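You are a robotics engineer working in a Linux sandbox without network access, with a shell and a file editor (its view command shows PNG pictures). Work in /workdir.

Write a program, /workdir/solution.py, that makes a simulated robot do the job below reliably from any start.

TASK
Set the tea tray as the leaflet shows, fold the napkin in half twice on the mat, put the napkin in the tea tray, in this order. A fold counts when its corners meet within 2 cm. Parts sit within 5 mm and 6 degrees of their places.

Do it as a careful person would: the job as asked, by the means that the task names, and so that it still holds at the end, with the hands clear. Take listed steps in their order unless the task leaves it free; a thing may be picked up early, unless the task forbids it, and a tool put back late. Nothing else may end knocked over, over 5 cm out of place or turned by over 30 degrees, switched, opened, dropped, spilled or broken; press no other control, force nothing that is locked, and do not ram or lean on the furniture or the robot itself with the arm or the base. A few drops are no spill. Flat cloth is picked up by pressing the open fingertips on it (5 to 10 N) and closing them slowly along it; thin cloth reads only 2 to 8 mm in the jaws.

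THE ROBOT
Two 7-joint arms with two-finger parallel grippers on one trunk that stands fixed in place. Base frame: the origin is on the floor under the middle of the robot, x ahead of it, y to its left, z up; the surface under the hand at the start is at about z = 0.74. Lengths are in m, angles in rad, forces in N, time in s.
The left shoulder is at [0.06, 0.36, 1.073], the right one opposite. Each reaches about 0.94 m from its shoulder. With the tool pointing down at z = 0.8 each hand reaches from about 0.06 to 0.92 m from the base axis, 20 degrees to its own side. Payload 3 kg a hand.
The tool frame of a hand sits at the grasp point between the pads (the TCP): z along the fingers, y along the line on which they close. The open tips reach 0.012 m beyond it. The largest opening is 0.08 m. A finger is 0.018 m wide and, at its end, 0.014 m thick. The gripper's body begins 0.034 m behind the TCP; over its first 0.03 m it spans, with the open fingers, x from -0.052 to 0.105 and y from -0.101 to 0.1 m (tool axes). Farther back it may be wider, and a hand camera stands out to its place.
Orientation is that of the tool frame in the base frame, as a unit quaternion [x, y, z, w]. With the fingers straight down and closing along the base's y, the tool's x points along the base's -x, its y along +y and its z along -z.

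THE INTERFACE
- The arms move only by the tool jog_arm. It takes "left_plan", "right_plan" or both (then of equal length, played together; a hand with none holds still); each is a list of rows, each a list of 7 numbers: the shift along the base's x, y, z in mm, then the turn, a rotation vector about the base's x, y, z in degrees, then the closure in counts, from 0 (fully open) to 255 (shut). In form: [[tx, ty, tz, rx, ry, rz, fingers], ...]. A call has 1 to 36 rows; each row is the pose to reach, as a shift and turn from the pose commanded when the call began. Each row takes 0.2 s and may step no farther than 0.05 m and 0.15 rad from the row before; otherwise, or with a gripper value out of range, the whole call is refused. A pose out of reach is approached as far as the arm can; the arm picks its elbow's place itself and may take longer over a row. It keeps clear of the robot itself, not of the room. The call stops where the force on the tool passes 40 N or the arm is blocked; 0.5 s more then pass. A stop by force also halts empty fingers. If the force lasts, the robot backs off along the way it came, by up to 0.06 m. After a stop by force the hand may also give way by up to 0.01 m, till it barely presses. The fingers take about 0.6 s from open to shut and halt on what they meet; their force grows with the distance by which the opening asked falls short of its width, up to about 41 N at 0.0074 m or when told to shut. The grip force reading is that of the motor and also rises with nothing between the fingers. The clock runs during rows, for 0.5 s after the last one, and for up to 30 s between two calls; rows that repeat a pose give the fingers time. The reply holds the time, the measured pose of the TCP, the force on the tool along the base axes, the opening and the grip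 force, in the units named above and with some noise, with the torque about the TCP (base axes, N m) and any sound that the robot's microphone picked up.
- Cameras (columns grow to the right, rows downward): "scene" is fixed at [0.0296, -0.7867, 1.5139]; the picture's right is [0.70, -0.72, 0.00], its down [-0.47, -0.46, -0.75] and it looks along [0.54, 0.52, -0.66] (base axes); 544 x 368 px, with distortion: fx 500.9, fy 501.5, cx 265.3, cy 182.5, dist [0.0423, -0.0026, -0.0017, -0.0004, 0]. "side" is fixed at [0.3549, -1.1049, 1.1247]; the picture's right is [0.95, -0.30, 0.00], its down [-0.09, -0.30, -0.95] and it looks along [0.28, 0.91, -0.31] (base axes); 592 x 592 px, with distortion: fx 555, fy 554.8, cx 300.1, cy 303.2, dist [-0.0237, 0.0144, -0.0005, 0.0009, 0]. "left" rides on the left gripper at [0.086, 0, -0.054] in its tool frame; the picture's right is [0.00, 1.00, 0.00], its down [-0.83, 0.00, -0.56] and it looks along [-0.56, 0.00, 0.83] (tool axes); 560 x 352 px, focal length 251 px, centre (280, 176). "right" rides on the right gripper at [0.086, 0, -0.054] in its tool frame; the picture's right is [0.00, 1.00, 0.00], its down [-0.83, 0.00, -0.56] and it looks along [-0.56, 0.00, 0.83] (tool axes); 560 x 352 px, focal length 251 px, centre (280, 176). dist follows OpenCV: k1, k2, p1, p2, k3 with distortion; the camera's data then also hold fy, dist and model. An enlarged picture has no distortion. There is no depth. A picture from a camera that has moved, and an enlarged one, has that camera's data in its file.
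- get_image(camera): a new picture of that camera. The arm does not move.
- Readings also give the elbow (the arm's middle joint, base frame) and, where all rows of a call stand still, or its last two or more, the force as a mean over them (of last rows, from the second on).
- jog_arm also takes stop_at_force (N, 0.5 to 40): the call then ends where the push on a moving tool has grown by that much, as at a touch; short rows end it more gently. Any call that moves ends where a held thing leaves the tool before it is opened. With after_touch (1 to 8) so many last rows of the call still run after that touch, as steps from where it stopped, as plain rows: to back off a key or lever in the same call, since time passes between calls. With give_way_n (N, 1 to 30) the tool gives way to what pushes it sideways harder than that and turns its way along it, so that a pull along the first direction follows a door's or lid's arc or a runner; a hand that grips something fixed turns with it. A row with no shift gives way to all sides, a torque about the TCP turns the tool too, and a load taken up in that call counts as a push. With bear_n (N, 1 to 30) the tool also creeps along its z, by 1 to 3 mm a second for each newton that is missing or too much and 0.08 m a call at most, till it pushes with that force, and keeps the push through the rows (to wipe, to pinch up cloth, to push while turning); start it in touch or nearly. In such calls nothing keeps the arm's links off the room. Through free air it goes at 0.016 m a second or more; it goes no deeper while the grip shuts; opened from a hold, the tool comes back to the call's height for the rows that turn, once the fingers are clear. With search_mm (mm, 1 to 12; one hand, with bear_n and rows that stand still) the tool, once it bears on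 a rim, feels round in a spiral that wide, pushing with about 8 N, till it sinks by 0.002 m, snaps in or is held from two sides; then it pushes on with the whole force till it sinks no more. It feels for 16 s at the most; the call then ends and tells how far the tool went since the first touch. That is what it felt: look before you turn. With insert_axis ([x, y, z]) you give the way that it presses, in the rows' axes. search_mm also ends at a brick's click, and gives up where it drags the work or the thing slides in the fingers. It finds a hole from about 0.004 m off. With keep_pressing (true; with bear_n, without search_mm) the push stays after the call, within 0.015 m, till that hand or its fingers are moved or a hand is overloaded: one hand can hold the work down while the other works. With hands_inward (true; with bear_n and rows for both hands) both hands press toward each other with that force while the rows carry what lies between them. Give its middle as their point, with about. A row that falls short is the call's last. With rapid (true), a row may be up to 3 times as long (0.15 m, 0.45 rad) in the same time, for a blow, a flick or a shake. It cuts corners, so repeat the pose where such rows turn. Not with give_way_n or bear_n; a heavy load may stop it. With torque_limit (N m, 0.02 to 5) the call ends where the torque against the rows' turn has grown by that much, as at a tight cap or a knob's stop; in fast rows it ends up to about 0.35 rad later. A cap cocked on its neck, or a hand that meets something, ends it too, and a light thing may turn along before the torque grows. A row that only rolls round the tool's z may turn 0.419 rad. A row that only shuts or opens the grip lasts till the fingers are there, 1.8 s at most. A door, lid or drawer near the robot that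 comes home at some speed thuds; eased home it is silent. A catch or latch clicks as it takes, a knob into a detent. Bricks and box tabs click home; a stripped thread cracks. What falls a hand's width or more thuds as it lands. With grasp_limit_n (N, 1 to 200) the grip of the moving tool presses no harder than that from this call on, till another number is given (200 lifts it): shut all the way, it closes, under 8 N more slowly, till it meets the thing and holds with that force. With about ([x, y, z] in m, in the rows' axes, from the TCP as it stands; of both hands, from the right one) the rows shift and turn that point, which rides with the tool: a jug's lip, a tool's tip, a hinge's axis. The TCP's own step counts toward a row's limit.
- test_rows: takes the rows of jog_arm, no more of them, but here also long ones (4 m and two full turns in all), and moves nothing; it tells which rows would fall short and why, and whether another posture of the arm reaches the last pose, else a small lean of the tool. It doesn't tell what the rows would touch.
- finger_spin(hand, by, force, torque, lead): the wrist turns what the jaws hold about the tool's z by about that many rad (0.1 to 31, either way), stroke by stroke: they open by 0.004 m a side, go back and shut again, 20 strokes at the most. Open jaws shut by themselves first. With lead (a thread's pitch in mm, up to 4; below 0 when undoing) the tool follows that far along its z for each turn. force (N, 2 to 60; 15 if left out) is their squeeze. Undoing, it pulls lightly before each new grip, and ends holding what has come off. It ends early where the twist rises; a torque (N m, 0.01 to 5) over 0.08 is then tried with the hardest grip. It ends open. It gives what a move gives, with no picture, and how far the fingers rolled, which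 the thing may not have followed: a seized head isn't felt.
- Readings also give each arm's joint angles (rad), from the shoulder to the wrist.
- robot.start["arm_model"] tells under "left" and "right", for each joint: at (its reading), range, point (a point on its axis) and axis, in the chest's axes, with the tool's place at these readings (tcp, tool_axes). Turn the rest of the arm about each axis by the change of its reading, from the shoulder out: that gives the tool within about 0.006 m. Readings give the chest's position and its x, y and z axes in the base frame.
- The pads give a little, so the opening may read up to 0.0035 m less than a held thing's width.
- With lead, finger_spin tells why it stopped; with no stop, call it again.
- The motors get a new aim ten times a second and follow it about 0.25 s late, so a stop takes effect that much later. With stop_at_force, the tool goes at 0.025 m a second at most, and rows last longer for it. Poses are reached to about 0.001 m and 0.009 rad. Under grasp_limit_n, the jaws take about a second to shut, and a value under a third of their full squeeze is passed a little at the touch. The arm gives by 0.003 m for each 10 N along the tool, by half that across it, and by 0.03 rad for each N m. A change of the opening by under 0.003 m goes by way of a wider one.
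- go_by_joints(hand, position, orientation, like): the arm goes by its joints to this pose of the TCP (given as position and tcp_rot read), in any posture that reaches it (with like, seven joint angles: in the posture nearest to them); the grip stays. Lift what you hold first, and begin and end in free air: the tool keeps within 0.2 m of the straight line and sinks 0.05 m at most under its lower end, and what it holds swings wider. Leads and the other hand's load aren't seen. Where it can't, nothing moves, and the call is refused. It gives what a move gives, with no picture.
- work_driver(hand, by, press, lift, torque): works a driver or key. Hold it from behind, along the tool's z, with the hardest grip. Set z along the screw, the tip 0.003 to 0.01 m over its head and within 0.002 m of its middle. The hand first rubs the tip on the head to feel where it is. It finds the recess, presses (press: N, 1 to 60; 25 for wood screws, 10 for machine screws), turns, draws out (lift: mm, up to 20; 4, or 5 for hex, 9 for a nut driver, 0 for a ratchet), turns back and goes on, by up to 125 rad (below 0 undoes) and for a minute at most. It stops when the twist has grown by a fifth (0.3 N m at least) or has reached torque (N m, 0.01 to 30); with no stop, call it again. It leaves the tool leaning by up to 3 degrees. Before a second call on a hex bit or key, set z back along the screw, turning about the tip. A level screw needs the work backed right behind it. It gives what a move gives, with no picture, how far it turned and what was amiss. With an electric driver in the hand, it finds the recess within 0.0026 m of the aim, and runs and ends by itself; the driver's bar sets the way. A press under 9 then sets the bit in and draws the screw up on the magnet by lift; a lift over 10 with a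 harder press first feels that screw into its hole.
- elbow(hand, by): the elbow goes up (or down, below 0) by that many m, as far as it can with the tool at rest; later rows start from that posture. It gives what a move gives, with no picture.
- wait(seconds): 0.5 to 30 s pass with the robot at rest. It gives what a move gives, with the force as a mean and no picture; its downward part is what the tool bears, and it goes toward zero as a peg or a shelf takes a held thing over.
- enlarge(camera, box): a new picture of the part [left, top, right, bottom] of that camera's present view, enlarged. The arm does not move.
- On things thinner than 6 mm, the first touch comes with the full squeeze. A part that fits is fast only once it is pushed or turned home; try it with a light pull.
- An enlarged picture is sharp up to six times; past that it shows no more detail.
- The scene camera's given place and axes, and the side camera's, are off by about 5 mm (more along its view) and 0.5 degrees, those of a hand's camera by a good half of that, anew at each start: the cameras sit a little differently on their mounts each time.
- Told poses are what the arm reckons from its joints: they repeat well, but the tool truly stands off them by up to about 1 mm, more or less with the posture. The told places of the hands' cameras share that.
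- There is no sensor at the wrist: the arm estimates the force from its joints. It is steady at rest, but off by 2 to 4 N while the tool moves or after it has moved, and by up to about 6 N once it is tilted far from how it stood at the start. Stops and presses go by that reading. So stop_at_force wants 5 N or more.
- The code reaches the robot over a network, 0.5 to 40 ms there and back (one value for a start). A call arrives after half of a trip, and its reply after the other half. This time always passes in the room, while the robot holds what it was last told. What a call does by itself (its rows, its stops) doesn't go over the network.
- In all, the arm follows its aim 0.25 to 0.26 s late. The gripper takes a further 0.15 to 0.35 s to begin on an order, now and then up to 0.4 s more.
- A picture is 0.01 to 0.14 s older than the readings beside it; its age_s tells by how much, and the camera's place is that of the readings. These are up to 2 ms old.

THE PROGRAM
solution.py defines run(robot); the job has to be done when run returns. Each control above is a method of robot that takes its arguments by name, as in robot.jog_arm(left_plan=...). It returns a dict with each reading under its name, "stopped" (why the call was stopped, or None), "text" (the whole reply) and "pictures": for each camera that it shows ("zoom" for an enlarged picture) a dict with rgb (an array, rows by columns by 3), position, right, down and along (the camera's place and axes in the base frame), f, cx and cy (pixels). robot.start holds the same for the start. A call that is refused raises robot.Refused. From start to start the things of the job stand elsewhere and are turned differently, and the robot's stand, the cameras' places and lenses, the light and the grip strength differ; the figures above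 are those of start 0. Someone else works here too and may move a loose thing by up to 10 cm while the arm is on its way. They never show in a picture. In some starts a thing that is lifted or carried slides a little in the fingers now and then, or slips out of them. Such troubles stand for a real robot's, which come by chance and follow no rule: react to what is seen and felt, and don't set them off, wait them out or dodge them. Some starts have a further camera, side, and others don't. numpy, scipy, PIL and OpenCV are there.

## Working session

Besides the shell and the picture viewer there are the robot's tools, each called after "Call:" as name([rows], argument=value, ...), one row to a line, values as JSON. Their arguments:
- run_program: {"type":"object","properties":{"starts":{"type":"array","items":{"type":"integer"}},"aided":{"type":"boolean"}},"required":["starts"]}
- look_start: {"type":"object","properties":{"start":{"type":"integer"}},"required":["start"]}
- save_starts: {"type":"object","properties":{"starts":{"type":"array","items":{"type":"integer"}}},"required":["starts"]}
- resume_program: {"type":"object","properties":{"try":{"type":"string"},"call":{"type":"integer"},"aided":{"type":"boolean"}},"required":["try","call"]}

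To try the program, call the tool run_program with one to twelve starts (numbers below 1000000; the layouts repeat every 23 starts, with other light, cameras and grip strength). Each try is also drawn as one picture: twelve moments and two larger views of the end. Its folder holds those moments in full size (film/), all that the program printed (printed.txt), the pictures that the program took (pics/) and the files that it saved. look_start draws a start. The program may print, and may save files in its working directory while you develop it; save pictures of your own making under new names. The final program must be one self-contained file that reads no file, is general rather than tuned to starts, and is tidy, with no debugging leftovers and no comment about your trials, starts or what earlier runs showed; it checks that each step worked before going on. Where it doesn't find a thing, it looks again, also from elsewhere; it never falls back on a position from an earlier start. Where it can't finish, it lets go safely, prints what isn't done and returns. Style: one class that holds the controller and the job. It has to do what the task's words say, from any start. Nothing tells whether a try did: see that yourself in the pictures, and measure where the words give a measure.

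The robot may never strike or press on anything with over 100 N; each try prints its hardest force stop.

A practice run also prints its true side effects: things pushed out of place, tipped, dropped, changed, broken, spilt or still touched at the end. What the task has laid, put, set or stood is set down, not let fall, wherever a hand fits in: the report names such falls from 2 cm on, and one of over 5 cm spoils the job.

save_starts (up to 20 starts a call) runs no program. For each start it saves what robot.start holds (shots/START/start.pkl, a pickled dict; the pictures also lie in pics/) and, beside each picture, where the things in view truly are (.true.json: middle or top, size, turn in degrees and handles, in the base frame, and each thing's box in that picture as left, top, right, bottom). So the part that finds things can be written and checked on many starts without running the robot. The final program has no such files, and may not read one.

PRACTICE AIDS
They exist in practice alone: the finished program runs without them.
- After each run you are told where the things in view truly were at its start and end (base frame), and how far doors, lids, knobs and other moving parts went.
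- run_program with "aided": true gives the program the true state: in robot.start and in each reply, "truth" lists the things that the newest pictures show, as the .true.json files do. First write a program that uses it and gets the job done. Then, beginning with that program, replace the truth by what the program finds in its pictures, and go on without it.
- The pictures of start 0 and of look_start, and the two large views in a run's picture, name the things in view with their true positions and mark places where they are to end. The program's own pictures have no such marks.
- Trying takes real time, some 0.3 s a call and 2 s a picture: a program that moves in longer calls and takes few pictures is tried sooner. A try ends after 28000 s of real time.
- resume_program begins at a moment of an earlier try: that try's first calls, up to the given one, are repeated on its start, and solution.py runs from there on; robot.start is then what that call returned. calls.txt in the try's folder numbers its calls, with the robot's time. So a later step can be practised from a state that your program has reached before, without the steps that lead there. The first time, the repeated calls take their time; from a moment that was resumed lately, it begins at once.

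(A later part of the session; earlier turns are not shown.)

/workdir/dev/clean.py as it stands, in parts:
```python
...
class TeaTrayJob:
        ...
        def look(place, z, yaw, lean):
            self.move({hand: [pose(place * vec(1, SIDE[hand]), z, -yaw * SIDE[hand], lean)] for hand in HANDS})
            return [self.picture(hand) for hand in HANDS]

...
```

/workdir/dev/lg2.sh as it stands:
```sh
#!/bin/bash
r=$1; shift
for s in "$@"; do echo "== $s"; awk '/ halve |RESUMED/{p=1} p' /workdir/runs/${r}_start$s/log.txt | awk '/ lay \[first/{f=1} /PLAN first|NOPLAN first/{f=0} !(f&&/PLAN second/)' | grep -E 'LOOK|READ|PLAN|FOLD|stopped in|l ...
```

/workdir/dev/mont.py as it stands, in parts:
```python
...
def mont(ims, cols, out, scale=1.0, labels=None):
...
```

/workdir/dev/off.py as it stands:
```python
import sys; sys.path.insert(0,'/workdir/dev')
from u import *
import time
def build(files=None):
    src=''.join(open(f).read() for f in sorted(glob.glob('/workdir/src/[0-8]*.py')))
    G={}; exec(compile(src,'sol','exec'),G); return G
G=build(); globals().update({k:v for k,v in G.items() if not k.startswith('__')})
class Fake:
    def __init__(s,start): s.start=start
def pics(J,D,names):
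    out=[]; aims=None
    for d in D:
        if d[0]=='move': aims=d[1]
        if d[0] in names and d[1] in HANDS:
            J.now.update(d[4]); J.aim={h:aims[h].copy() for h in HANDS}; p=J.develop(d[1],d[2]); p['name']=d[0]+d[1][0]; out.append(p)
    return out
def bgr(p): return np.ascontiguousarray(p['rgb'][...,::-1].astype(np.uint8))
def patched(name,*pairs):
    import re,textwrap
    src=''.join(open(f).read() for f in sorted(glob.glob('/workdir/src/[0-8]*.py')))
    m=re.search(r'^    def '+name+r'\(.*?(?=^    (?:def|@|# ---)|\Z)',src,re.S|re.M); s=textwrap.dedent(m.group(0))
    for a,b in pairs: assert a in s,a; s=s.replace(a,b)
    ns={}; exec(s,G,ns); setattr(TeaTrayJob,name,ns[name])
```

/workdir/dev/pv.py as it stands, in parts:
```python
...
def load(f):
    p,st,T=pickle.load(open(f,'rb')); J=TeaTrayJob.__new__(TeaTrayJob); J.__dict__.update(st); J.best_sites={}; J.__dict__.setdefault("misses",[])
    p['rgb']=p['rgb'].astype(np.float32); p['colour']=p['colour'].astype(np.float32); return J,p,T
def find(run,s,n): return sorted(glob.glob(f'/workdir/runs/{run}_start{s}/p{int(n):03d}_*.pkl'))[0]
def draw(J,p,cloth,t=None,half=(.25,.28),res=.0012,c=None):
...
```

```bash
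cd /workdir; dev/lg2.sh 098 0 1 2 3 4 5 6 8 9 13 17 21 | grep -E '^==|READ|first:|DONE' | cut -c1-190
```

```text
== 0
463 p53 .84 (.95 .96 .62 -) d237,259,450 square:0.66 try: s.survey(); s.set_tray(); s.place_napkin(); s.set_tray(); _log('DONE')Error("the napkin was not found")Error('the napkin was not fou
== 1
983 p82 1.00 (.89 .93 .91 .95) d328,332,476 first:0.97
1022 p85 .52 d4,6,337 READ [[-2,2],[-1,2],[-1,0]] w [1,2] [0.98 .98] true [[[-2,4],[-1,0]],[[6,5],[0,8]]] S
1037 p86 .51 d7,8,337 READ [[-2,4],[-6,1],[-1,-3]] w [2,0] [0.98 .98] true [[[-4,7],[-2,-1]],[[1,-1],[-1,6]]] S
1049 p87 .51 d9,11,337 READ [[-3,6],[-12,1],[-3,-4]] w [-2,-4] [0.97 .98] true [[[-5,9],[-1,-1]],[[-2,-3],[-1,6]]] NOPLAN second 1 halveError('cap')Error('cap')
== 2
686 p60 1.02 (.72 .96 .90 .95) d315,317,463 first:1.84
735 p63 .50 d8,30,335 READ [[1,-1],[0,-3],[1,-2]] w [-14,-8] [0.98 .98] true [[[-1,-5],[25,-20]],[[4,0],[11,-3]]] S
747 p64 .51 d12,28,329 READ [[2,-1],[-3,-7],[1,-6]] w [2,12] [0.98 .98] true [[[0,-3],[27,-14]],[[4,1],[11,-8]]] S
758 p65 .51 d7,29,330 READ [[1,-1],[-1,-2],[0,-1]] w [3,10] [0.98 .98] true [[[2,-2],[28,-14]],[[3,0],[10,-3]]] S
772 p66 .51 d6,29,332 READ [[1,-1],[-2,-2],[-4,-1]] w [-1,-9] [0.98 .98] true [[[0,-3],[26,-16]],[[3,1],[-3,3]]] S
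786 p67 .51 d7,25,325 READ [[1,1],[-12,-2],[-7,-3]] w [4,-9] [0.98 .98] true [[[0,-1],[24,-9]],[[3,2],[-3,-2]]] NOPLAN second 1 halve
== 3
443 p60 1.02 (.95 .97 .97 .97) d333,335,477 first:0.44
485 p63 .53 d4,13,340 READ [[0,3],[0,3],[-1,-1]] w [4,-4] [0.98 .98] true [[[11,2],[-1,-2]],[[1,1],[-1,5]]] S
495 p64 .52 d4,11,335 READ [[-1,5],[-9,5],[-3,0]] w [1,-4] [0.98 .97] true [[[5,6],[-1,-3]],[[1,2],[-3,0]]] second:4.34
560 p67 .27 d3,10,17 z[6,6,1,1] READ [[0,-3],[1,-8],[1,-5]] w [19,16] [0.95 .98] T[[[3,-6],[1,-4],[15,5],[5,6]]] drag:0.12
569 p69 .27 d3,10,17 z[6,6,1,1] READ [[0,-3],[0,-7],[0,-4]] w [17,16] [0.95 .98] T[[[3,-5],[1,-3],[16,5],[6,7]]] S
580 p70 .27 d10,13,22 z[6,2,1,1] READ [[-1,2],[-4,1],[-5,0]] w [21,0] [0.93 .99] T[[[-12,5],[2,-2],[1,15],[-9,17]]] stow drag:1.01
592 p73 .27 d10,13,22 z[6,2,1,1] READ [[0,2],[-4,2],[-12,0]] w [19,1] [0.92 .99] T[[[-12,4],[2,-2],[1,15],[-9,17]]] drag:1.01
604 p76 .27 d10,13,22 z[6,2,1,1] READ [[0,2],[-3,2],[-12,-1]] w [18,-2] [0.92 .99] T[[[-12,4],[2,-2],[0,15],[-10,17]]] drag:1.02
616 p79 .27 d10,13,22 z[6,2,1,1] READ [[0,2],[-4,1],[-11,-1]] w [20,1] [0.92 .99] T[[[-11,4],[2,-2],[1,15],[-9,17]]] drag:1.01
627 p82 .27 d10,13,22 z[6,2,1,1] READ [[-1,2],[-4,2],[-12,0]] w [19,-2] [0.92 .99] T[[[-12,4],[2,-2],[0,15],[-10,17]]] drag:1.01
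639 p85 .27 d10,13,22 z[6,2,1,1] READ [[-1,2],[-3,1],[-12,0]] w [20,0] [0.92 .99] T[[[-12,4],[2,-2],[1,15],[-9,17]]] halve
== 4
878 p72 .99 (.91 .96 .78 .97) d329,331,476 first:1.11
923 p75 .50 d2,9,337 READ [[1,1],[0,1],[2,0]] w [-3,-1] [0.99 .96] true [[[0,7],[-2,7]],[[4,12],[4,3]]] S
935 p76 .50 d3,13,333 READ [[0,1],[0,-2],[1,-3]] w [6,-2] [0.99 .96] true [[[-2,9],[-1,7]],[[5,11],[-1,0]]] S
946 p77 .50 d10,18,333 READ [[-1,7],[-10,5],[-1,-2]] w [0,-7] [0.99 .92] true [[[-3,16],[-2,6]],[[6,13],[-4,-2]]] NOPLAN second 1 halve
== 5
483 p47 1.00 (.92 .79 .92 .78) d321,327,470 first:1.05
522 p50 .52 d1,9,334 READ [[0,-2],[0,0],[-1,1]] w [-3,5] [0.91 .98] true [[[0,-1],[1,-10]],[[6,4],[6,6]]] S
535 p51 .51 d7,17,334 READ [[-4,4],[-7,3],[1,-1]] w [-4,6] [0.89 .98] true [[[-3,5],[1,-11]],[[3,-2],[6,5]]] S
547 p52 .51 d9,20,334 READ [[-6,6],[-13,2],[0,-4]] w [-5,2] [0.89 .99] true [[[-4,8],[1,-11]],[[1,-4],[5,5]]] S
561 p53 .51 d9,20,334 READ [[-7,5],[-9,2],[-1,-3]] w [-5,4] [0.89 .98] true [[[-4,7],[1,-12]],[[2,-3],[6,5]]] NOPLAN second 1 halve
== 6
== 8
407 p51 .98 (.88 .95 .91 .98) d316,325,470 first:1.13
445 p54 .54 d30,118,332 READ [[1,0],[1,3],[2,3]] w [-9,47] [0.99 .96] true [[[4,-33],[1,-3]],[[5,3]]] halve
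565 p65 1.05 (.98 .86 .93 .98) d332,334,475 first:1.14
619 p68 .52 d2,8,337 READ [[1,2],[2,3],[0,1]] w [-18,9] [0.99 .99] true [[[3,-2],[2,-3]],[[3,0],[11,1]]] S
632 p69 .52 d7,9,336 READ [[-2,7],[-10,4],[1,-3]] w [-12,9] [0.99 .99] true [[[1,6],[1,-4]],[[3,1],[6,-5]]] NOPLAN second 1 halve
685 p74 1.01 (.96 .93 .88 .98) d319,334,471 first:1.22
724 p77 .50 d1,30,335 READ [[1,1],[1,2],[2,1]] w [-23,8] [0.99 .98] true [[[2,-3],[1,-4]],[[2,1],[31,8]]] S
736 p78 .50 d9,29,329 READ [[-5,6],[-12,7],[2,1]] w [-15,8] [0.99 .98] true [[[-1,5],[1,-3]],[[2,1],[31,1]]] NOPLAN second 1 halve
860 p88 1.02 (.79 .89 .94 .96) d329,330,468 first:1.16
903 p91 .53 d26,42,356 READ [[2,-2],[-19,-26],[-1,-25]] w [-68,-32] [0.98 .91] true [[[3,-8],[-34,-29]],[[3,3],[6,-23]]] halve
== 9
377 p43 1.05 (.97 .86 .95 .98) d333,334,473 first:0.27
419 p46 .52 d20,21,351 READ [[-8,-1],[1,-17],[3,-16]] w [-15,-7] [0.99 .98] true [[[4,-3],[-12,-18]],[[5,4],[11,-15]]] S
431 p47 .52 d3,6,339 READ [[1,-1],[1,-2],[2,-1]] w [1,1] [0.99 .98] true [[[4,-2],[2,-4]],[[4,4],[9,0]]] S
441 p48 .51 d7,13,337 READ [[-3,0],[-10,-8],[1,-8]] w [2,0] [0.99 .99] true [[[5,-3],[-1,1]],[[4,3],[9,-9]]] S
451 p49 .51 d5,6,337 READ [[-2,-1],[0,-2],[2,-1]] w [1,-3] [0.99 .99] true [[[4,-4],[-2,-2]],[[4,3],[6,-2]]] S
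461 p50 .51 d11,15,338 READ [[-7,3],[-16,-7],[1,-10]] w [-3,0] [0.99 .98] true [[[5,-3],[-3,5]],[[4,4],[7,-11]]] S
471 p51 .51 d8,11,338 READ [[-5,0],[-10,-3],[1,-3]] w [-2,-4] [0.99 .99] true [[[6,-5],[-3,2]],[[4,3],[5,-5]]] second:4.93
487 p54 .51 d8,11,338 READ [[-6,0],[-10,-3],[1,-3]] w [0,-6] [0.98 .99] true [[[7,-5],[-2,2]],[[4,2],[5,-6]]] second:4.90
503 p57 .51 d8,11,338 READ [[-6,0],[-10,-3],[1,-4]] w [1,-5] [0.98 .99] true [[[7,-4],[-2,3]],[[4,2],[5,-6]]] second:4.88
521 p60 .51 d8,11,338 READ [[-6,-1],[-9,-5],[1,-4]] w [-2,-3] [0.99 .99] true [[[5,-5],[-4,2]],[[3,3],[4,-5]]] second:4.79
537 p63 .51 d8,11,338 READ [[-6,0],[-10,-3],[1,-3]] w [-2,-5] [0.99 .99] true [[[6,-6],[-3,1]],[[5,1],[6,-7]]] second:4.90 halve
== 13
== 17
468 p57 1.01 (.99 .89 .96 .97) d324,327,474 first:1.83
506 p60 .52 d5,21,342 READ [[1,2],[-7,3],[-18,0]] w [4,-41] [0.98 .98] true [[[3,5],[0,1]],[[-1,1],[-21,10]]] S
519 p61 .52 d5,7,337 READ [[1,2],[-5,2],[-6,-1]] w [3,-9] [0.98 .98] true [[[3,5],[-1,1]],[[-1,1],[-7,5]]] S
530 p62 .51 d6,7,334 READ [[1,4],[-10,4],[-8,0]] w [2,-16] [0.98 .98] true [[[1,8],[-1,1]],[[-2,2],[-9,3]]] second:2.39
578 p65 .27 d6,7,19 z[1,1,9,5] READ [[-1,10],[-6,12],[-13,2]] w [20,-13] [1. .99] T[[[-11,16],[-15,11],[-18,5],[-2,-1]]] drag:0.35
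604 p67 .27 d1,7,18 z[1,2,9,4] READ [[-2,9],[-7,11],[-13,1]] w [17,-15] [1. .99] T[[[-13,13],[-13,12],[-17,7],[-2,-1]]] S
618 p68 .26 d1,2,8 z[1,2,7,8] READ [[-1,-1],[-1,-4],[-1,-3]] w [15,3] [0.97 .99] T[[[3,-2],[2,-3],[-4,-6],[0,-2]]] stow drag:1.32
631 p71 .27 d1,2,8 z[1,2,7,8] READ [[-1,-1],[-1,-4],[-2,-3]] w [15,5] [0.97 .99] T[[[2,-2],[1,-3],[-4,-6],[-1,-1]]] drag:1.35
663 p75 .27 d2,4,9 z[4,4,15,15] READ [[-2,2],[-1,-4],[-1,-6]] w [3,1] [0.99 .98] T[[[-2,-8],[-2,-6],[-4,-2],[-2,1]]] drag:2.27
679 p78 .27 d2,4,9 z[4,4,15,15] READ [[-1,2],[-1,-4],[-1,-6]] w [1,1] [0.99 .98] T[[[-2,-8],[-3,-6],[-5,-2],[-3,1]]] drag:2.76
687 p81 .27 d2,4,9 z[4,4,15,15] READ [[-1,3],[-1,-4],[-1,-6]] w [1,2] [0.99 .98] T[[[-2,-9],[-3,-7],[-5,-2],[-3,0]]] drag:2.66
696 p84 .27 d2,4,9 z[4,4,15,15] READ [[-1,2],[-2,-4],[-1,-6]] w [1,1] [0.99 .98] T[[[-2,-8],[-3,-7],[-5,-2],[-2,1]]] halve
== 21
750 p79 .99 (.93 .88 .92 .98) d318,328,473 first:3.77
789 p82 .51 d3,12,335 READ [[3,0],[1,-3],[1,-2]] w [4,-9] [0.94 .98] true [[[5,-1],[4,-3]],[[-2,4],[10,1]]] S
801 p83 .51 d9,14,335 READ [[-1,3],[-5,-3],[1,-6]] w [3,-2] [0.94 .97] true [[[0,5],[4,-3]],[[-1,5],[10,-4]]] S
815 p84 .51 d13,13,335 READ [[-6,4],[-12,-5],[1,-8]] w [-5,3] [0.94 .95] true [[[-4,8],[4,-3]],[[-1,4],[8,-6]]] NOPLAN second 1 halve
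```

```bash
cd /workdir/dev; cat pv.py looks.py; ls ../runs/100_start55/pics | sed -n 60,80p; cat tail.py | head -120
```

```text
import sys; sys.path.insert(0,'/workdir/dev')
from off import *
def load(f):
    p,st,T=pickle.load(open(f,'rb')); J=TeaTrayJob.__new__(TeaTrayJob); J.__dict__.update(st); J.best_sites={}; J.__dict__.setdefault("misses",[])
    p['rgb']=p['rgb'].astype(np.float32); p['colour']=p['colour'].astype(np.float32); return J,p,T
def find(run,s,n): return sorted(glob.glob(f'/workdir/runs/{run}_start{s}/p{int(n):03d}_*.pkl'))[0]
def draw(J,p,cloth,t=None,half=(.25,.28),res=.0012,c=None):
    if c is None: c=(cloth['inside'].min(0)+cloth['inside'].max(0))/2
    P=J.plane(c,half,res,.745)[::-1,::-1]; im=np.ascontiguousarray(np.nan_to_num(J.sample(p,p['rgb'],P))[...,::-1].astype(np.uint8))
    Q=lambda q: tuple(np.round(((P[0,0,:2]-np.array(q[:2]))/res)[::-1]).astype(int).tolist())
    if cloth:
        m=(J.read(cloth,P[...,:2])[...,0]>.5).astype(np.uint8); cv2.drawContours(im,cv2.findContours(m,0,1)[0],-1,(160,160,0),1)
        for tip,d in cloth['tips']: cv2.line(im,Q(tip),Q(tip-.012*d),(255,0,255),1)
        for k in cloth['corners']:
            for e in k['edges']:
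                cv2.line(im,Q(k['at']),Q(k['at']+.03*e),(0,255,0),1)
            cv2.putText(im,f"{k['score']:.2f}"+''.join('WR'[int(b>0)] for b in k['begins']),Q(k['at']+[.012,.02]),0,.42,(0,255,0),1)
    if t:
        for q in t['own_corners']: cv2.circle(im,Q(q),6,(0,255,255),1)
    return im,Q
if __name__=='__main__':
    run,cols,scale=sys.argv[1],int(sys.argv[2]),float(sys.argv[3]); ims=[];lab=[]
    for a in sys.argv[4:]:
        s,ns=a.split(':')
        for n in ns.split(','):
            f=find(run,s,n); J,p,T=load(f); im=bgr(p); im[~p['clear']]=im[~p['clear']]*.6+[60,0,0]
            ims.append(cv2.resize(im,None,fx=min(560/im.shape[1],352/im.shape[0]),fy=min(560/im.shape[1],352/im.shape[0]))); lab.append(s+' '+f.split('/')[-1][1:-4])
    mont(ims,cols,'/workdir/dev/a.png',scale,lab)
from pv import *
def view(f,res=.0016):
    J,p,T=load(f); t=T.get('napkin'); c=np.array(t['centre'][:2]) if t else (J.napkin.min(0)+J.napkin.max(0))/2; cl=J.flatten(p,c,.4)
    m=J.blobs((cl['layers'][...,0]>.5)&(J.room(at_height(cl['points'],.78),['tray'])>.004))[0]; J.describe(cl,ndimage.binary_fill_holes(m))
    return J,p,t,cl,draw(J,p,cl,t,half=(.21,.25),res=res)[0]
if __name__=='__main__':
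    run,cols=sys.argv[1],int(sys.argv[2]); ims=[];lab=[]
    for a in sys.argv[3:]:
        s,_,ns=a.partition(':')
        fs=[find(run,s,n) for n in ns.split(',')] if ns and '-' not in ns else sorted(glob.glob(f'/workdir/runs/{run}_start{s}/p*look.pkl'))
        if '-' in ns: i,j=ns.split('-'); fs=fs[int(i or 0):int(j) if j else None]
        for f in fs:
            try: J,p,t,cl,im=view(f,1.6/1000*cols/5)
            except Exception as e: print(f,e); continue
            ims.append(im); lab.append(f"{s} {f.split('/')[-1][:4]} {cl['area']/.33**2:.2f}")
    mont(ims,cols,'/workdir/dev/a.png',1,lab)
111_left.png
112_right.json
112_right.png
115_right.json
115_right.png
122_right.json
122_right.png
128_right.json
128_right.png
131_left.json
131_left.png
142_left.json
142_left.png
145_right.json
145_right.png
151_right.json
151_right.png
158_right.json
158_right.png
160_left.json
160_left.png


# ======== development tail
import pickle, traceback, time as _time
np.set_printoptions(precision=4,suppress=True,linewidth=200)
def _log(*a): open('log.txt','a').write(' '.join(map(str,a))+'\n')
def _fmt(v):
    if isinstance(v,np.ndarray): return str(np.round(v,4).tolist()) if v.size<=10 else f'<{v.shape}>'
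    if isinstance(v,dict): return f"<fold {v['facing']:.0f}>" if 'facing' in v else f"<plan {v['done']}>" if 'ways' in v else '<pic>' if 'rgb' in v else '<cloth>' if 'layers' in v else '{'+', '.join(f'{k}:{_fmt(x)}' for k,x in v.items())+'}'
    if isinstance(v,(list,tuple)): return '['+', '.join(map(_fmt,v[:8]))+']'
    if isinstance(v,(float,np.floating)): return f'{v:.4f}'
    return str(v)
_depth=[0]; _T={}; _n=[0]; _stack=[]
def _trace(name):
    f=getattr(TeaTrayJob,name)
    def g(s,*a,**k):
        _log(f"{s.now['time']:6.1f} #{getattr(s,'_calls',0)} "+'  '*_depth[0]+name,_fmt(a),_fmt(k) if k else ''); _depth[0]+=1; _stack.append(name)
        try: r=f(s,*a,**k)
        finally: _depth[0]-=1; _stack.pop()
        if r is not None: _log('        '+'  '*_depth[0]+'-> '+name,_fmt(r))
        return r
    setattr(TeaTrayJob,name,g)
_call=TeaTrayJob.call
def _call2(s,control,**k):
    r=_call(s,control,**k); s._calls=getattr(s,'_calls',0)+1
    for t in r.get('truth') or []: _T[t['name']+('T' if 'top' in t else '')]=t
    hs=[h for h in HANDS if h+'_plan' in k]
    if control=='jog_arm':
        extra=[l for l in r['text'].split('\n') if not l.startswith(('time','left_','right_','chest','stops so far')) and 'joints allow' not in l and 'hardest press' not in l and 'head pan' not in l and l.strip()]
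        if extra or 'bear_n' in k or 'grasp_limit_n' in k:
            _log('          '+'  '*_depth[0]+'.',' '.join(f"{h[0]}{s.now[h+'_position']} F{s.now[h+'_force']} w{s.width(h)} g{s.now[h+'_finger_force']}" for h in hs),' / '.join('touch' if 'as much as' in e else e[:200] for e in extra))
    return r
TeaTrayJob.call=_call2
_pic=TeaTrayJob.picture
def _pic2(s,hand,around=None):
    p=_pic(s,hand,around); _n[0]+=1
    name=f"p{_n[0]:03d}_{'_'.join(_stack[-2:])}"
    st={k:v for k,v in s.__dict__.items() if k not in('robot','now','best_sites')}; st['now']={k:v for k,v in s.now.items() if k not in('pictures','truth','arm_model')}
    pickle.dump((dict(p,rgb=p['rgb'].astype(np.uint8),colour=p['colour'].astype(np.float16)),st,dict(_T)),open(name+'.pkl','wb'))
    t=_T.get('napkin'); _log('          '+'  '*_depth[0]+'pic',name,hand,(f"open {t['lies_open']} {t['own_corners']}" if t and CLOTH_LOG else ''))
    return p
TeaTrayJob.picture=_pic2
CLOTH_LOG=False
for _name in 'survey set_tray seat search look_at_tray tray_is_set pick put insert release'.split(): _trace(_name)
def run(robot):
    job=TeaTrayJob(robot)
    try: job.run()
    except Exception as e: _log(''.join(l for l in traceback.format_tb(e.__traceback__) if ', in g\n' not in l)[-900:],repr(e)); print(repr(e))
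    _log('END',job.now['time'],'cpu',round(_time.process_time(),1),_fmt(job.parts),_fmt(job.tray))
```

```bash
cd /workdir/dev; cat > big.py <<'E'
from pv import *
run=sys.argv[1]; res=float(sys.argv[2]); cols=int(sys.argv[3]); ims=[];lab=[]
for a in sys.argv[4:]:
    s,ns=a.split(':')
    for n in ns.split(','):
        J,p,T=load(find(run,s,n)); t=T.get('napkin'); c=np.array(t['centre'][:2])
        h=res*int(750*2/cols/2)
        im,Q=draw(J,p,None,t,half=(h,h),res=res,c=c); ims.append(im); lab.append(f'{s} {n}')
mont(ims,cols,'/workdir/dev/a.png',1,lab)
E
python3 big.py 100 0.0005 2 55:74,82 58:65 52:57
```

```text
(no output)
```

View /workdir/dev/a.png

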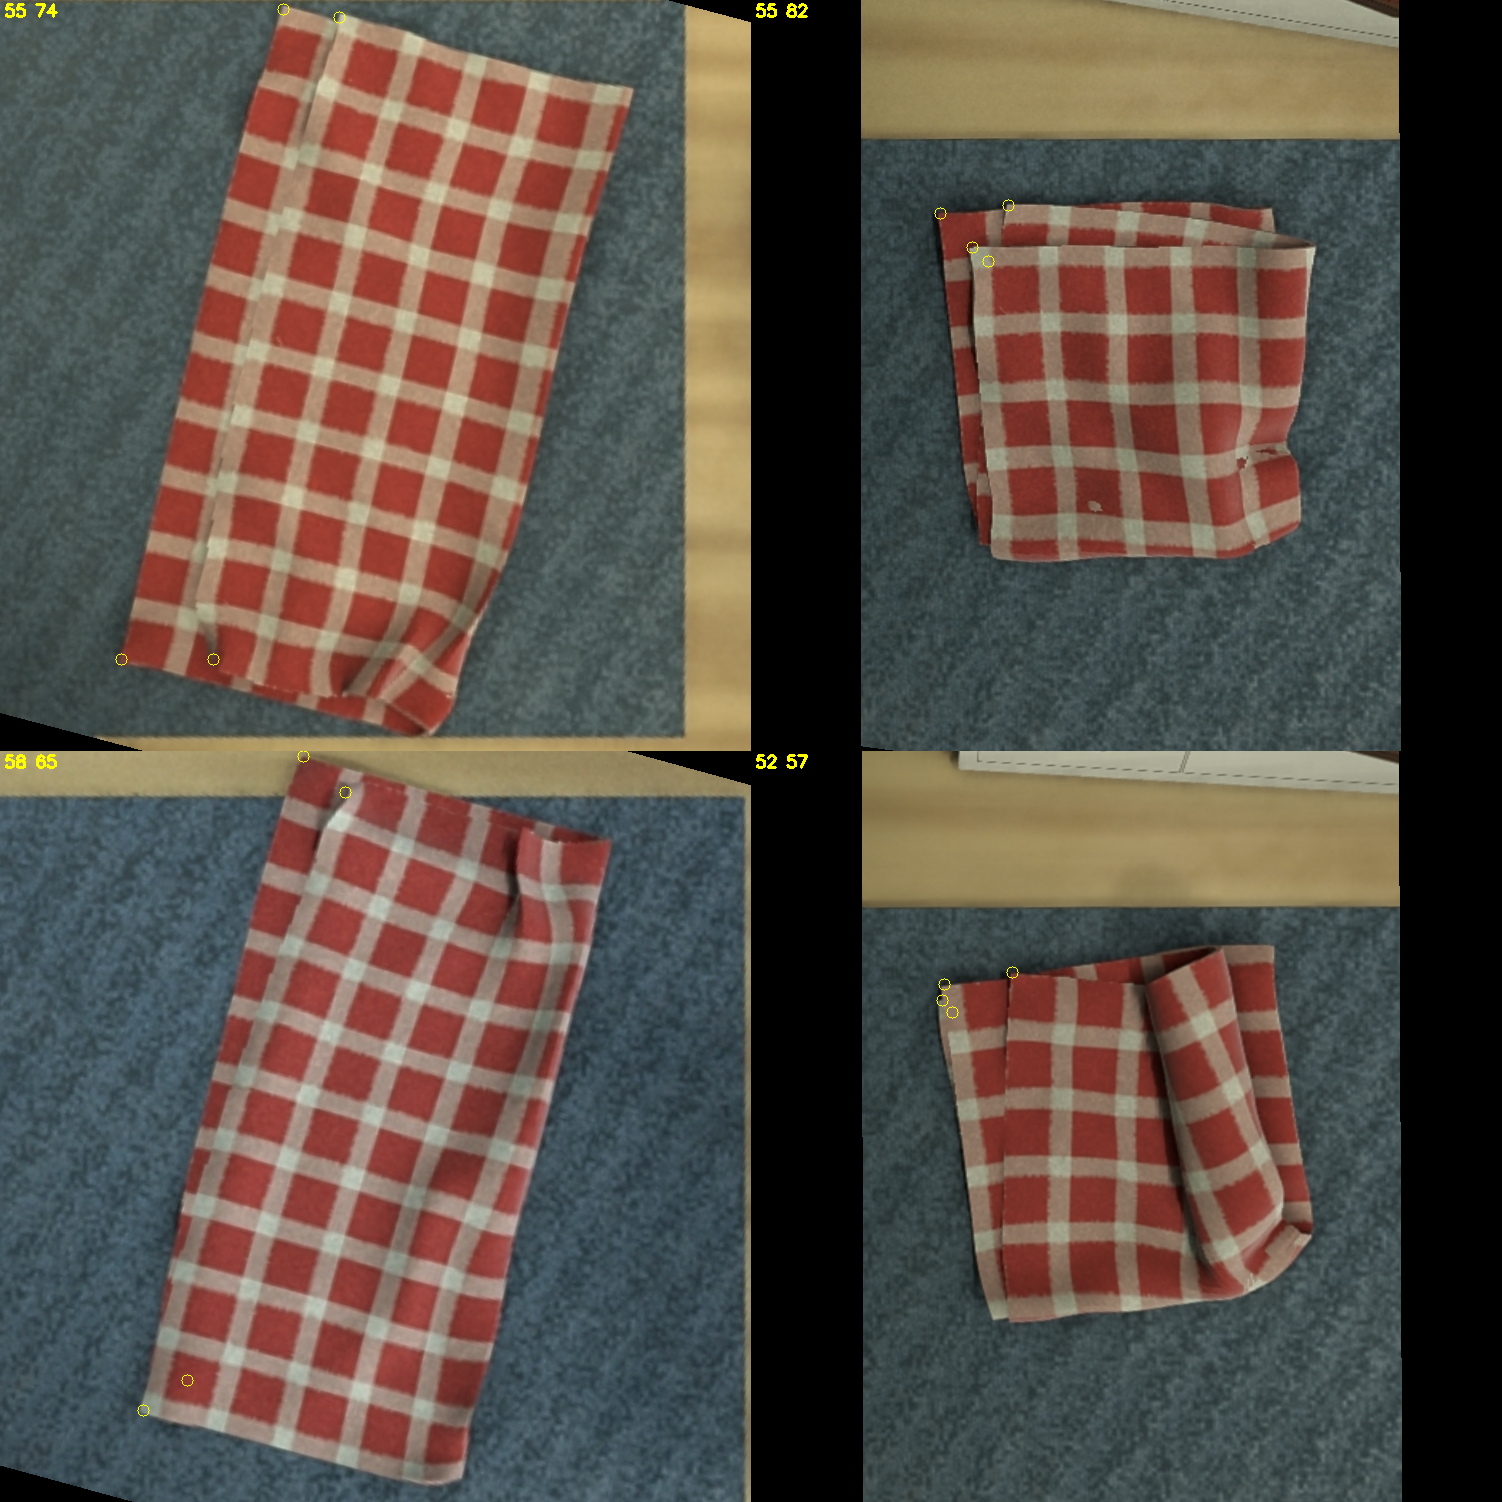

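```bash
cd /workdir; dev/lg2.sh 100 46 49 54 56 63 | sed -E 's/ READ.*true.*\]\]\]/ R/' | cut -c1-130
```

```text
== 46
 halve
241 p46 .25 (.92 - - -) d75,81,144 rope:-0.24
285 p48 .42 (- .65 .87 .58) d67,128,436 triangle:0.00
340 p51 .48 (- .78 - -) d88,223,414 sheet:0.84
377 p54 .45 (- .94 - -) d68,237,374 rope:-0.26
408 p56 .29 (- - - -) d58,80,266 rope:1.31
452 p58 .53 (- - .99 -) d91,129,430 triangle:0.00
487 p61 .46 (- - .72 .85) d40,248,433 sheet:0.68
550 p64 .79 (.84 .64 .70 -) d252,257,400 S
568 p66 .95 (.79 .96 .94 -) d285,286,430xx S
581 p67 .98 (- .95 .94 .61) d265,297,432x S
595 p69 .94 (.94 .97 .88 -) d292,303,473 S
609 p70 1.02 (.94 .97 .97 -) d306,313,459 S
622 p71 1.01 (.91 .90 .97 -) d302,312,459xx S
634 p72 1.00 (.92 .95 .86 .60) d299,315,460 S
647 p73 .96 (.91 .89 .97 -) d301,311,443xx S
659 p74 .95 (.93 .94 .79 -) d290,309,443 square:0.85
733 p77 .92 (- .97 .90 .86) d276,292,432xxx recentrex S
752 p79 1.01 (.79 .97 .95 .87) d310,318,457 first:0.38
844 p82 .52 d4,33,336 R reopen
846 p83 .52 d4,33,336 R S
863 p85 .61 (- .97 .87 .93) d60,81,338 sheet:0.96 Fl halve
923 p88 .79 (.77 .98 - .82) d195,274,395 S
936 p89 .73 (.82 .98 - .81) d237,269,443 S
950 p90 .76 (.94 .84 - .67) d242,273,411 square:0.42
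988 p93 .76 (.78 .93 .83 .82) d247,266,405 S
1006 p94 .80 (.80 .93 .77 -) d259,271,414 S
1020 p95 .83 (.92 .98 .65 -) d276,287,441xx S
1033 p96 1.01 (.96 .97 .84 -) d301,306,459 S
1046 p97 1.02 (.97 .98 .86 -) d304,311,453xx S
1061 p98 1.01 (.97 .97 .84 .57) d300,309,453 S
1076 p99 .97 (.94 .94 .88 -) d301,309,442xx S
1089 p100 .98 (.96 .94 .81 -) d293,302,443xx S
1101 p101 .97 (.96 .94 .67 -) d292,307,442 square:0.72
1150 p105 .31 (- .69 .85 -) d87,106,259 NOPLAN sheet 1 rope:0.09
1190 p107 .36 (- .88 .67 -) d51,191,435 sheet:1.22
1231 p110 .59 (- - - .53) d57,178,314 sheet:2.23Error('cap')Error('cap')

== 49
 halve
211 p40 .24 (- .97 - -) d76,102,155 rope:-0.45
249 p42 - (- .68 - -) d49,133,428 sheet:1.34
292 p45 .63 (.86 - .76 .68) d111,199,311 sheet:1.94 -> pinch False
381 p48 .67 (- .58 - .66) d102,206,317 square:5.25 Fl
423 p51 .74 (.79 - .61 .88) d231,258,426xxx recentrex S
436 p52 .79 (- - - .88) d247,251,420 S
448 p53 .77 (- .61 .93 .79) d259,274,431xxx recentre Fl S
463 p54 .87 (- .61 .91 .83) d287,300,458xxxxxx S
480 p56 1.00 (.69 .92 .91 .90) d319,329,465x Fl S
492 p57 .99 (.69 .92 .97 .83) d312,331,468 Fl S
508 p58 1.00 (.86 .95 .97 .94) d326,331,474 first:0.51
559 p61 .51 d23,39,347 R reopen
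560 p62 .51 d23,39,347 R S
576 p63 .61 (.83 .79 .89 .93) d44,90,350 sheet:0.88 . the left forearm leant on something,up to 20 N / (left hand): the arm was bl
640 p66 .51 (- .95 .93 .60) d111,176,374 rope:-0.23
678 p68 .43 (- .66 - .89) d119,131,432 sheet:0.97
717 p71 - (- .98 - -) d39,182,310 rope:-0.14 . the left forearm leant on something,up to 33 N / (left hand): the arm was blocked (
767 p73 .26 (- - .66 .89) d38,66,155 rope:0.03
811 p75 .38 (.60 .94 - .74) d90,113,316 sheet:0.91 . the left forearm leant on something,up to 42 N / (left hand): the arm was blo
849 p78 .31 (- .67 .61 -) d71,122,328 rope:0.57
880 p80 .41 (- - - .81) d74,178,458 sheet:1.08
938 p83 .68 (- .96 - .60) d109,237,352 square:2.99
987 p86 .67 (- .94 - -) d78,238,368 square:1.84 Fl
1035 p89 .78 (.97 .81 - .75) d271,277,407x S
1055 p91 .90 (.97 .97 - .88) d270,280,425 S
1069 p92 .86 (.86 .97 .56 .89) d266,277,438xx S
1084 p94 .97 (.95 .97 - -) d307,309,457 S
1097 p95 1.00 (.98 .97 .94 .68) d317,318,456xx S
1112 p96 .99 (.98 .97 .85 .69) d311,313,455xxx recentre S
1136 p97 .98 (.95 .90 .95 .96) d323,324,466 first:0.47
1175 p100 .47 d31,39,320 READ none reopen
1176 p101 .47 d31,39,320 R Fl S
1192 p103 .54 (.97 - - .77) d40,73,325 sheet:0.77 halve
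1239 p106 .83 (- .64 - .66) d254,260,408 SError('cap')Error('cap')

== 54
 halve
199 p30 .28 (- - .98 -) d58,88,151 rope:-0.46
243 p32 .44 (- .86 - -) d49,166,430 triangle:0.00
280 p35 .46 (.76 .54 .96 .76) d6,304,442 sheet:0.50
326 p38 .82 (.95 - .72 -) d259,280,408 S
341 p39 .92 (.98 .89 .92 -) d289,300,433 S
355 p40 .97 (.94 .90 .85 .68) d316,317,476xx S
370 p42 1.02 (.96 .93 .84 -) d315,316,468 S
384 p43 1.01 (.97 .94 .89 .65) d315,317,459xx S
401 p45 .96 (.95 .92 .63 .65) d272,309,452xx S
419 p46 .93 (.76 .96 .53 -) d274,310,450 S
435 p47 1.00 (.95 .95 - .65) d306,316,454 S
449 p49 .93 (.86 .94 .57 .66) d301,318,468 NOPLAN square 4 sheet:0.75
510 p52 .94 (.98 .61 .94 -) d300,309,452 S
524 p53 1.00 (.98 .88 .96 .65) d315,315,457 S
536 p55 1.00 (.97 .85 .81 .64) d308,311,457 S
554 p56 1.01 (.98 .95 .87 .65) d316,318,477 S
569 p57 .99 (.98 .92 .88 .65) d314,317,456xx S
584 p59 .99 (.97 .87 - .64) d300,308,453x S
600 p60 .98 (.98 .85 - -) d314,314,476x S
616 p61 .98 (.98 .93 .84 .65) d311,313,451xx S
631 p63 .95 (.98 .88 - .64) d280,306,450 square:0.59
684 p66 .96 (.84 .91 .85 -) d288,303,446 S
698 p67 .98 (.91 .90 .85 .60) d309,317,456 S
712 p68 .96 (.91 .94 - .89) d302,324,475x S
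729 p69 .95 (.97 .96 - .91) d326,329,477 S
746 p70 .95 (.86 .95 .74 .78) d316,326,476 first:1.22
814 p73 .50 d25,42,334 R S
830 p74 .53 d38,73,346 R S
845 p75 .55 d52,103,361 R reopen
847 p76 .56 d52,103,361 Rx S S
876 p78 .67 (.58 .82 - .83) d50,220,378 square:3.65 halve
919 p81 .64 (.98 .57 - -) d34,225,353 sheet:0.83
958 p84 .85 (.70 .87 .68 -) d228,289,414 S
972 p85 .84 (.83 .97 - -) d228,269,414 S
989 p86 .94 (.96 .88 .90 .70) d271,290,458x S
1005 p87 .94 (.88 .92 - .92) d286,307,446 S
1018 p88 .95 (.87 .90 .88 .91) d317,320,478 first:1.18
1069 p91 .53 d28,106,325 R reopen
1071 p92 .52 d28,106,325 R S
1087 p93 .60 (- .91 .55 .96) d69,180,325 sheet:1.36 -> pinch False halve
1161 p96 .55 (.56 .91 .64 -) d79,186,325 sheet:1.00
1201 p99 .61 (.80 .57 .78 -) d24,173,338 sheet:1.57
1242 p102 .97 (.98 .81 .84 .68) d290,307,464 SError('cap')Error('cap')

== 56
 halve
195 p32 .29 (- - - .99) d72,118,256 NOPLAN sheet 2 rope:0.12
234 p34 .47 (- .67 .96 -) d61,172,387 sheet:1.05 Fr
295 p37 .29 (- - - -) d54,60,161 rope:1.46
332 p39 .33 (- - .53 -) d24,47,308 rope:1.33
378 p41 .27 (- - - -) d26,131,240 rope:1.32
411 p43 .27 (- - - -) d48,121,260 rope:1.33
445 p45 .28 (- - .79 .78) d31,137,217 rope:0.26
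477 p47 .38 (- - .77 -) d19,50,279 rope:0.43
509 p49 .37 (- .73 .72 -) d28,63,245 sheet:5.45
566 p52 .27 (- - - .79) d52,106,222 rope:0.33
602 p54 .30 (- .54 - -) d86,111,309 rope:0.57
673 p56 .39 (- - .59 .61) d34,159,311 rope:1.34
714 p58 .39 (- - .97 .76) d41,103,318 rope:-0.30
755 p60 .44 (- .83 .77 -) d33,122,421 triangle:0.00
824 p63 .46 (.73 .73 .69 .55) d17,275,423 sheet:1.36 Fr
862 p66 .43 (- .95 - -) d16,274,398x sheet:0.38 Fr
899 p69 .41 (.59 .80 - -) d31,257,395x sheet:0.98
939 p72 - (.61 .74 - -) d32,256,395 S
952 p73 .44 (- .79 - -) d41,274,362 rope:0.37
986 p75 .39 (- - - -) d24,160,448 triangle:0.01
1031 p78 .49 (- .56 - -) d29,281,453 sheet:1.18
1095 p81 .65 (.55 - .88 .75) d239,241,408 sheet:1.25
1140 p84 .84 (- - .89 .92) d249,277,446x S
1156 p86 .83 (.56 .59 .93 .92) d239,272,422 S
1171 p87 .90 (.58 .67 .96 .95) d261,291,470x S
1186 p89 .96 (.65 .90 .90 .94) d296,309,467 S
1201 p90 .97 (- .92 .92 .95) d309,311,460x S
1214 p91 .96 (- .80 .92 .93) d303,306,448xxx recentrex S
1228 p92 1.00 (- .91 .98 .96) d315,318,456 S
1242 p93 .99 (- .90 .95 .93) d310,311,457x SError('cap')Error('cap')

== 63
 halve
375 p84 .28 (- - .94 .58) d64,98,166 rope:-0.35
418 p86 .38 (.72 .94 - -) d78,174,390 sheet:1.38 . the right forearm leant on something,up to 6 N / touch Fl
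469 p89 .28 (- - - -) d85,231,317 rope:1.37
500 p91 .45 (- .99 - -) d132,134,393 sheet:0.38
545 p94 .67 (.91 - - .63) d187,230,397 NOPLAN square 4 sheet:3.70
587 p97 .71 (.94 - - .72) d176,262,398xx Fr S
603 p98 .69 (.93 - - -) d154,257,365 NOPLAN square 4 sheet:3.62
643 p101 .74 (.94 .78 - -) d243,247,388 S
658 p102 .83 (.98 .94 - .83) d233,268,413xxxx S
674 p103 .87 (.87 .88 - -) d275,297,426 NOPLAN square 4 sheet:1.58
713 p106 .81 (.92 .54 .54 .75) d267,270,399xx S
730 p107 .77 (.95 .61 .55 .61) d249,251,412 S
744 p108 .88 (.96 .93 - .73) d266,287,436 NOPLAN square 4 sheet:1.08
807 p111 .73 (.95 - - .76) d232,259,393 S
824 p112 .74 (.96 .77 - .81) d243,261,414 S
839 p113 .85 (.91 .98 .60 -) d283,284,436 NOPLAN square 4 sheet:0.62
885 p116 .60 (.90 - - -) d210,259,367 S
902 p118 .66 (.92 - - -) d246,263,405 square:1.96
941 p121 .80 (- .94 - .57) d254,305,419 S
955 p122 .88 (.92 .92 .61 .84) d264,314,451 S
970 p123 .92 (.95 .88 .61 .79) d291,316,468xxxxxx S
985 p124 .94 (.96 .89 .62 .88) d298,314,452 S
1002 p125 .94 (.96 .92 .61 .84) d293,315,450x S
1014 p126 1.00 (.95 .91 .78 .85) d324,324,469xx S
1027 p128 .96 (.90 .82 - .91) d321,324,470 S
1040 p129 1.00 (.88 .90 .76 .95) d328,329,472 S
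1057 p130 .98 (.87 .96 .66 .94) d318,319,474 square:1.18
1107 p133 1.00 (.94 .82 .58 .96) d311,321,467 S
1123 p134 1.00 (.95 .90 .63 .96) d315,321,461 S
1139 p136 .97 (.88 .83 .68 .95) d312,318,473xxx recentre S
1159 p138 .98 (.96 .88 .61 .95) d311,327,477xxx S
1174 p139 1.02 (.95 .97 - .93) d326,330,470xxxx S
1190 p140 1.01 (.90 .95 .61 .94) d325,330,470 first:1.72
1236 p143 .51 d19,26,347 R S
1248 p144 .50 d5,16,339 R SError('cap')Error('cap')
```

```bash
cd /workdir/dev; python3 looks.py 100 5 54:35,38,39,40,42,43,45,49,52,53,63,66,67,68,70 46:61,64,66,69,70
```

```text
(no output)
```

View /workdir/dev/a.png

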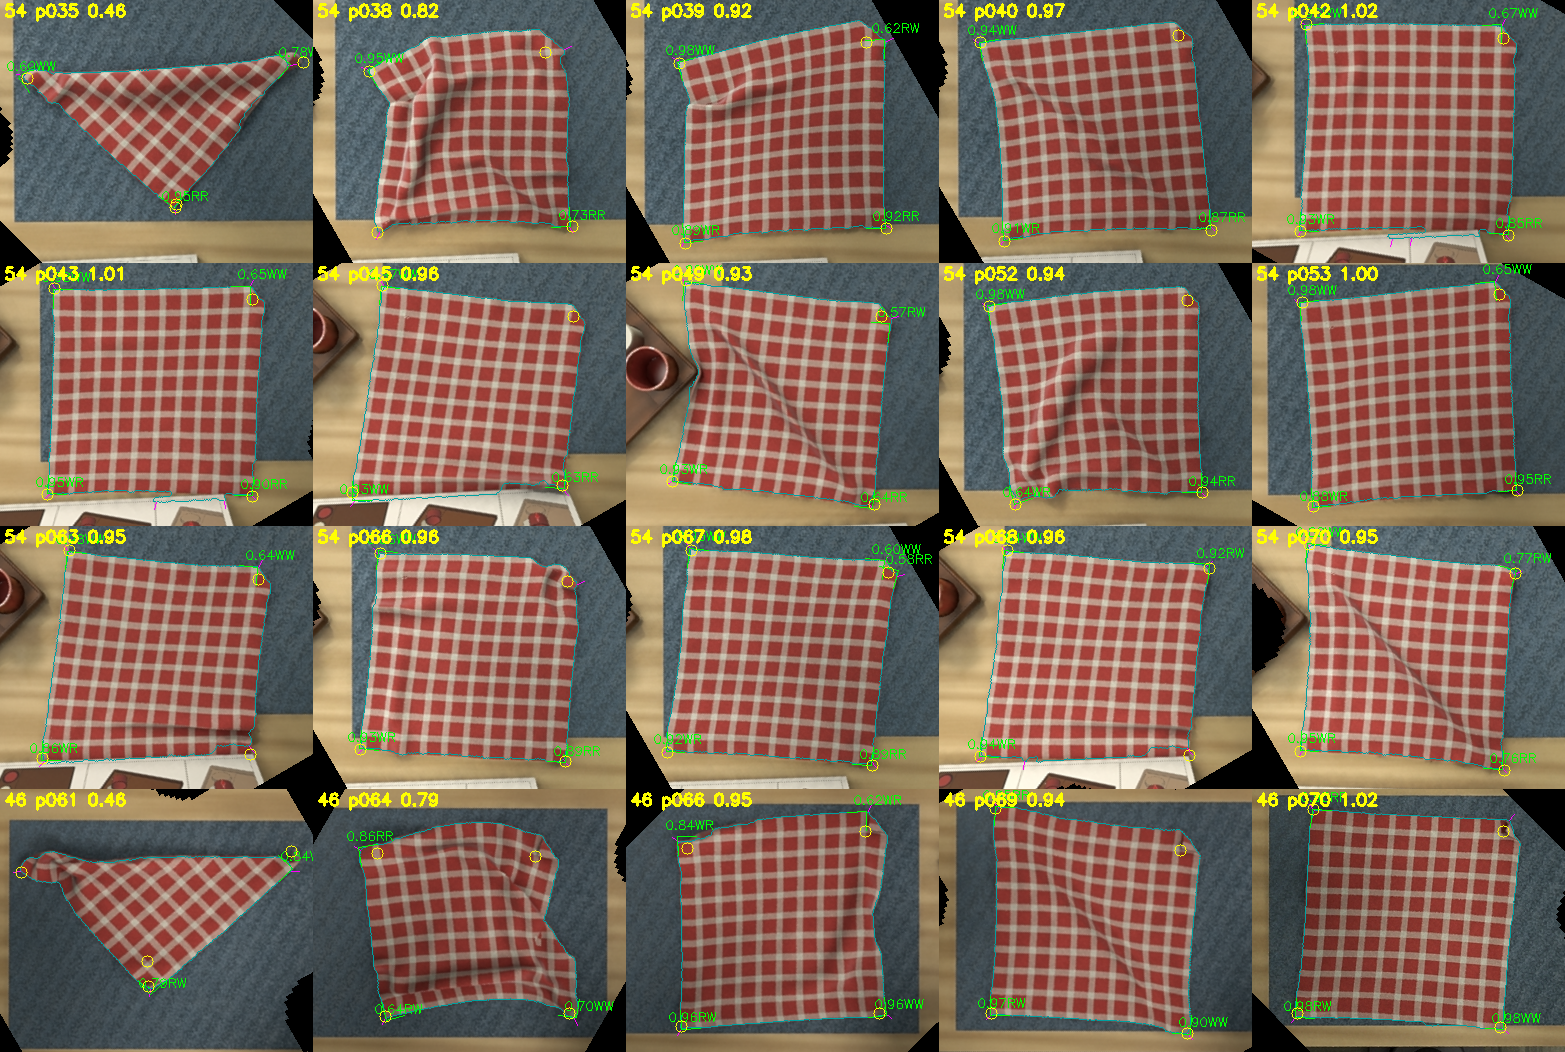

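```bash
cd /workdir/dev; cat > flap.py <<'E'
from pv import *
for run,s in [a.split(':') for a in sys.argv[1:]]:
    out=[]
    for f in sorted(glob.glob(f'/workdir/runs/{run}_start{s}/p*look.pkl')):
        p,st,T=pickle.load(open(f,'rb')); t=T.get('napkin')
        if not t or t['lies_open']<.85: continue
        C=np.array(t['own_corners']); out.append(f.split('/')[-1][1:4]+':'+','.join(str(int(round(1000*z-743))) for z in C[:,2]))
    print(run,s,' '.join(out))
print(t)
E
python3 flap.py 100:54 100:46 100:55 100:58 100:56
```

```text
100 54 039:1,-1,1,1 040:1,0,-2,1 041:1,-2,-2,1 042:1,-2,-2,1 043:1,-2,-2,1 044:1,-2,-2,1 045:1,-2,-2,1 046:-2,-1,-2,1 047:-2,-2,-2,1 048:-2,-2,-2,1 049:-2,-2,-2,1 052:1,-2,2,1 053:1,-2,3,1 054:1,-2,-2,1 055:1,-2,-2,1 056:1,-2,-2,1 057:1,-2,-2,1 058:1,-2,-2,1 059:1,-2,-2,1 060:1,-2,-2,1 061:1,-2,-2,1 062:1,-2,-2,1 063:1,-2,-2,1 066:1,-2,-2,1 067:1,-2,-2,1 068:1,-2,-2,1 069:1,-2,1,1 070:-2,-2,-2,1 086:1,-2,10,1 087:-2,-1,1,1 088:-2,1,1,1 102:1,-2,-1,7
100 46 065:17,10,1,10 066:17,10,1,10 067:16,11,1,10 068:11,11,6,10 069:11,11,6,10 070:11,11,3,14 071:9,8,3,14 072:-2,6,4,14 073:7,5,3,15 074:-9,6,6,15 077:-3,7,9,20 078:12,11,10,12 079:12,11,10,12 096:11,9,7,17 097:11,10,5,10 098:7,9,5,10 099:9,8,4,12 100:8,9,5,12 101:-5,7,5,12
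100 55 066:1,1,1,1 067:1,1,2,1 068:1,1,2,1 069:1,1,0,1 070:1,1,0,1 071:1,1,-2,-2 101:1,1,1,1 102:1,1,1,1 103:-1,1,1,-1 104:-8,1,1,-2 105:-39,1,1,-2 106:-79,1,1,-2 107:-2,1,1,-2
100 58 058:3,23,1,1 059:2,7,1,1 060:-1,-2,13,1 061:-1,-2,13,1 062:0,-2,11,1 071:7,-2,5,13 072:5,-2,5,13 073:5,-2,7,13 074:5,0,6,13 075:4,-2,9,13 076:4,-2,9,13 087:3,-2,8,15 088:5,1,10,11 089:5,1,10,11
100 56 087:6,1,1,11 088:0,13,1,8 089:0,13,1,8 090:3,13,1,8 091:-31,19,1,7 092:10,20,1,11 093:8,21,1,9
{'name': 'napkin', 'centre': [0.624, -0.025, 0.744], 'corners': [[0.81, -0.158, 0.744], [0.749, 0.159, 0.752], [0.443, 0.114, 0.751], [0.481, -0.213, 0.752]], 'top_z': 0.764, 'own_corners': [[0.443, 0.114, 0.751], [0.751, 0.147, 0.764], [0.81, -0.158, 0.744], [0.481, -0.213, 0.752]], 'lies_open': 0.96}
```

```bash
cd /workdir/dev; cat > cz.py <<'E'
from pv import *
run=sys.argv[1]; ims=[];lab=[]
for a in sys.argv[2:]:
    s,ns=a.split(':')
    for n in ns.split(','):
        J,p,T=load(find(run,s,n)); t=T.get('napkin'); C=np.array(t['own_corners']); 
        c=C[:,:2].mean(0); k=np.argmax((C[:,:2]-c)@[1,-1]) 
        im,Q=draw(J,p,None,None,half=(.05,.05),res=.00033,c=C[k,:2]); cv2.circle(im,Q(C[k]),12,(0,255,255),1); ims.append(im); lab.append(f'{s} {n} k{k} z{1000*C[k,2]-743:.0f}')
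mont(ims,5,'/workdir/dev/a.png',1,lab)
E
python3 cz.py 100 54:38,39,40,42,49,52,53,63,66,67 46:64,66,69,70,71
```

```text
(no output)
```

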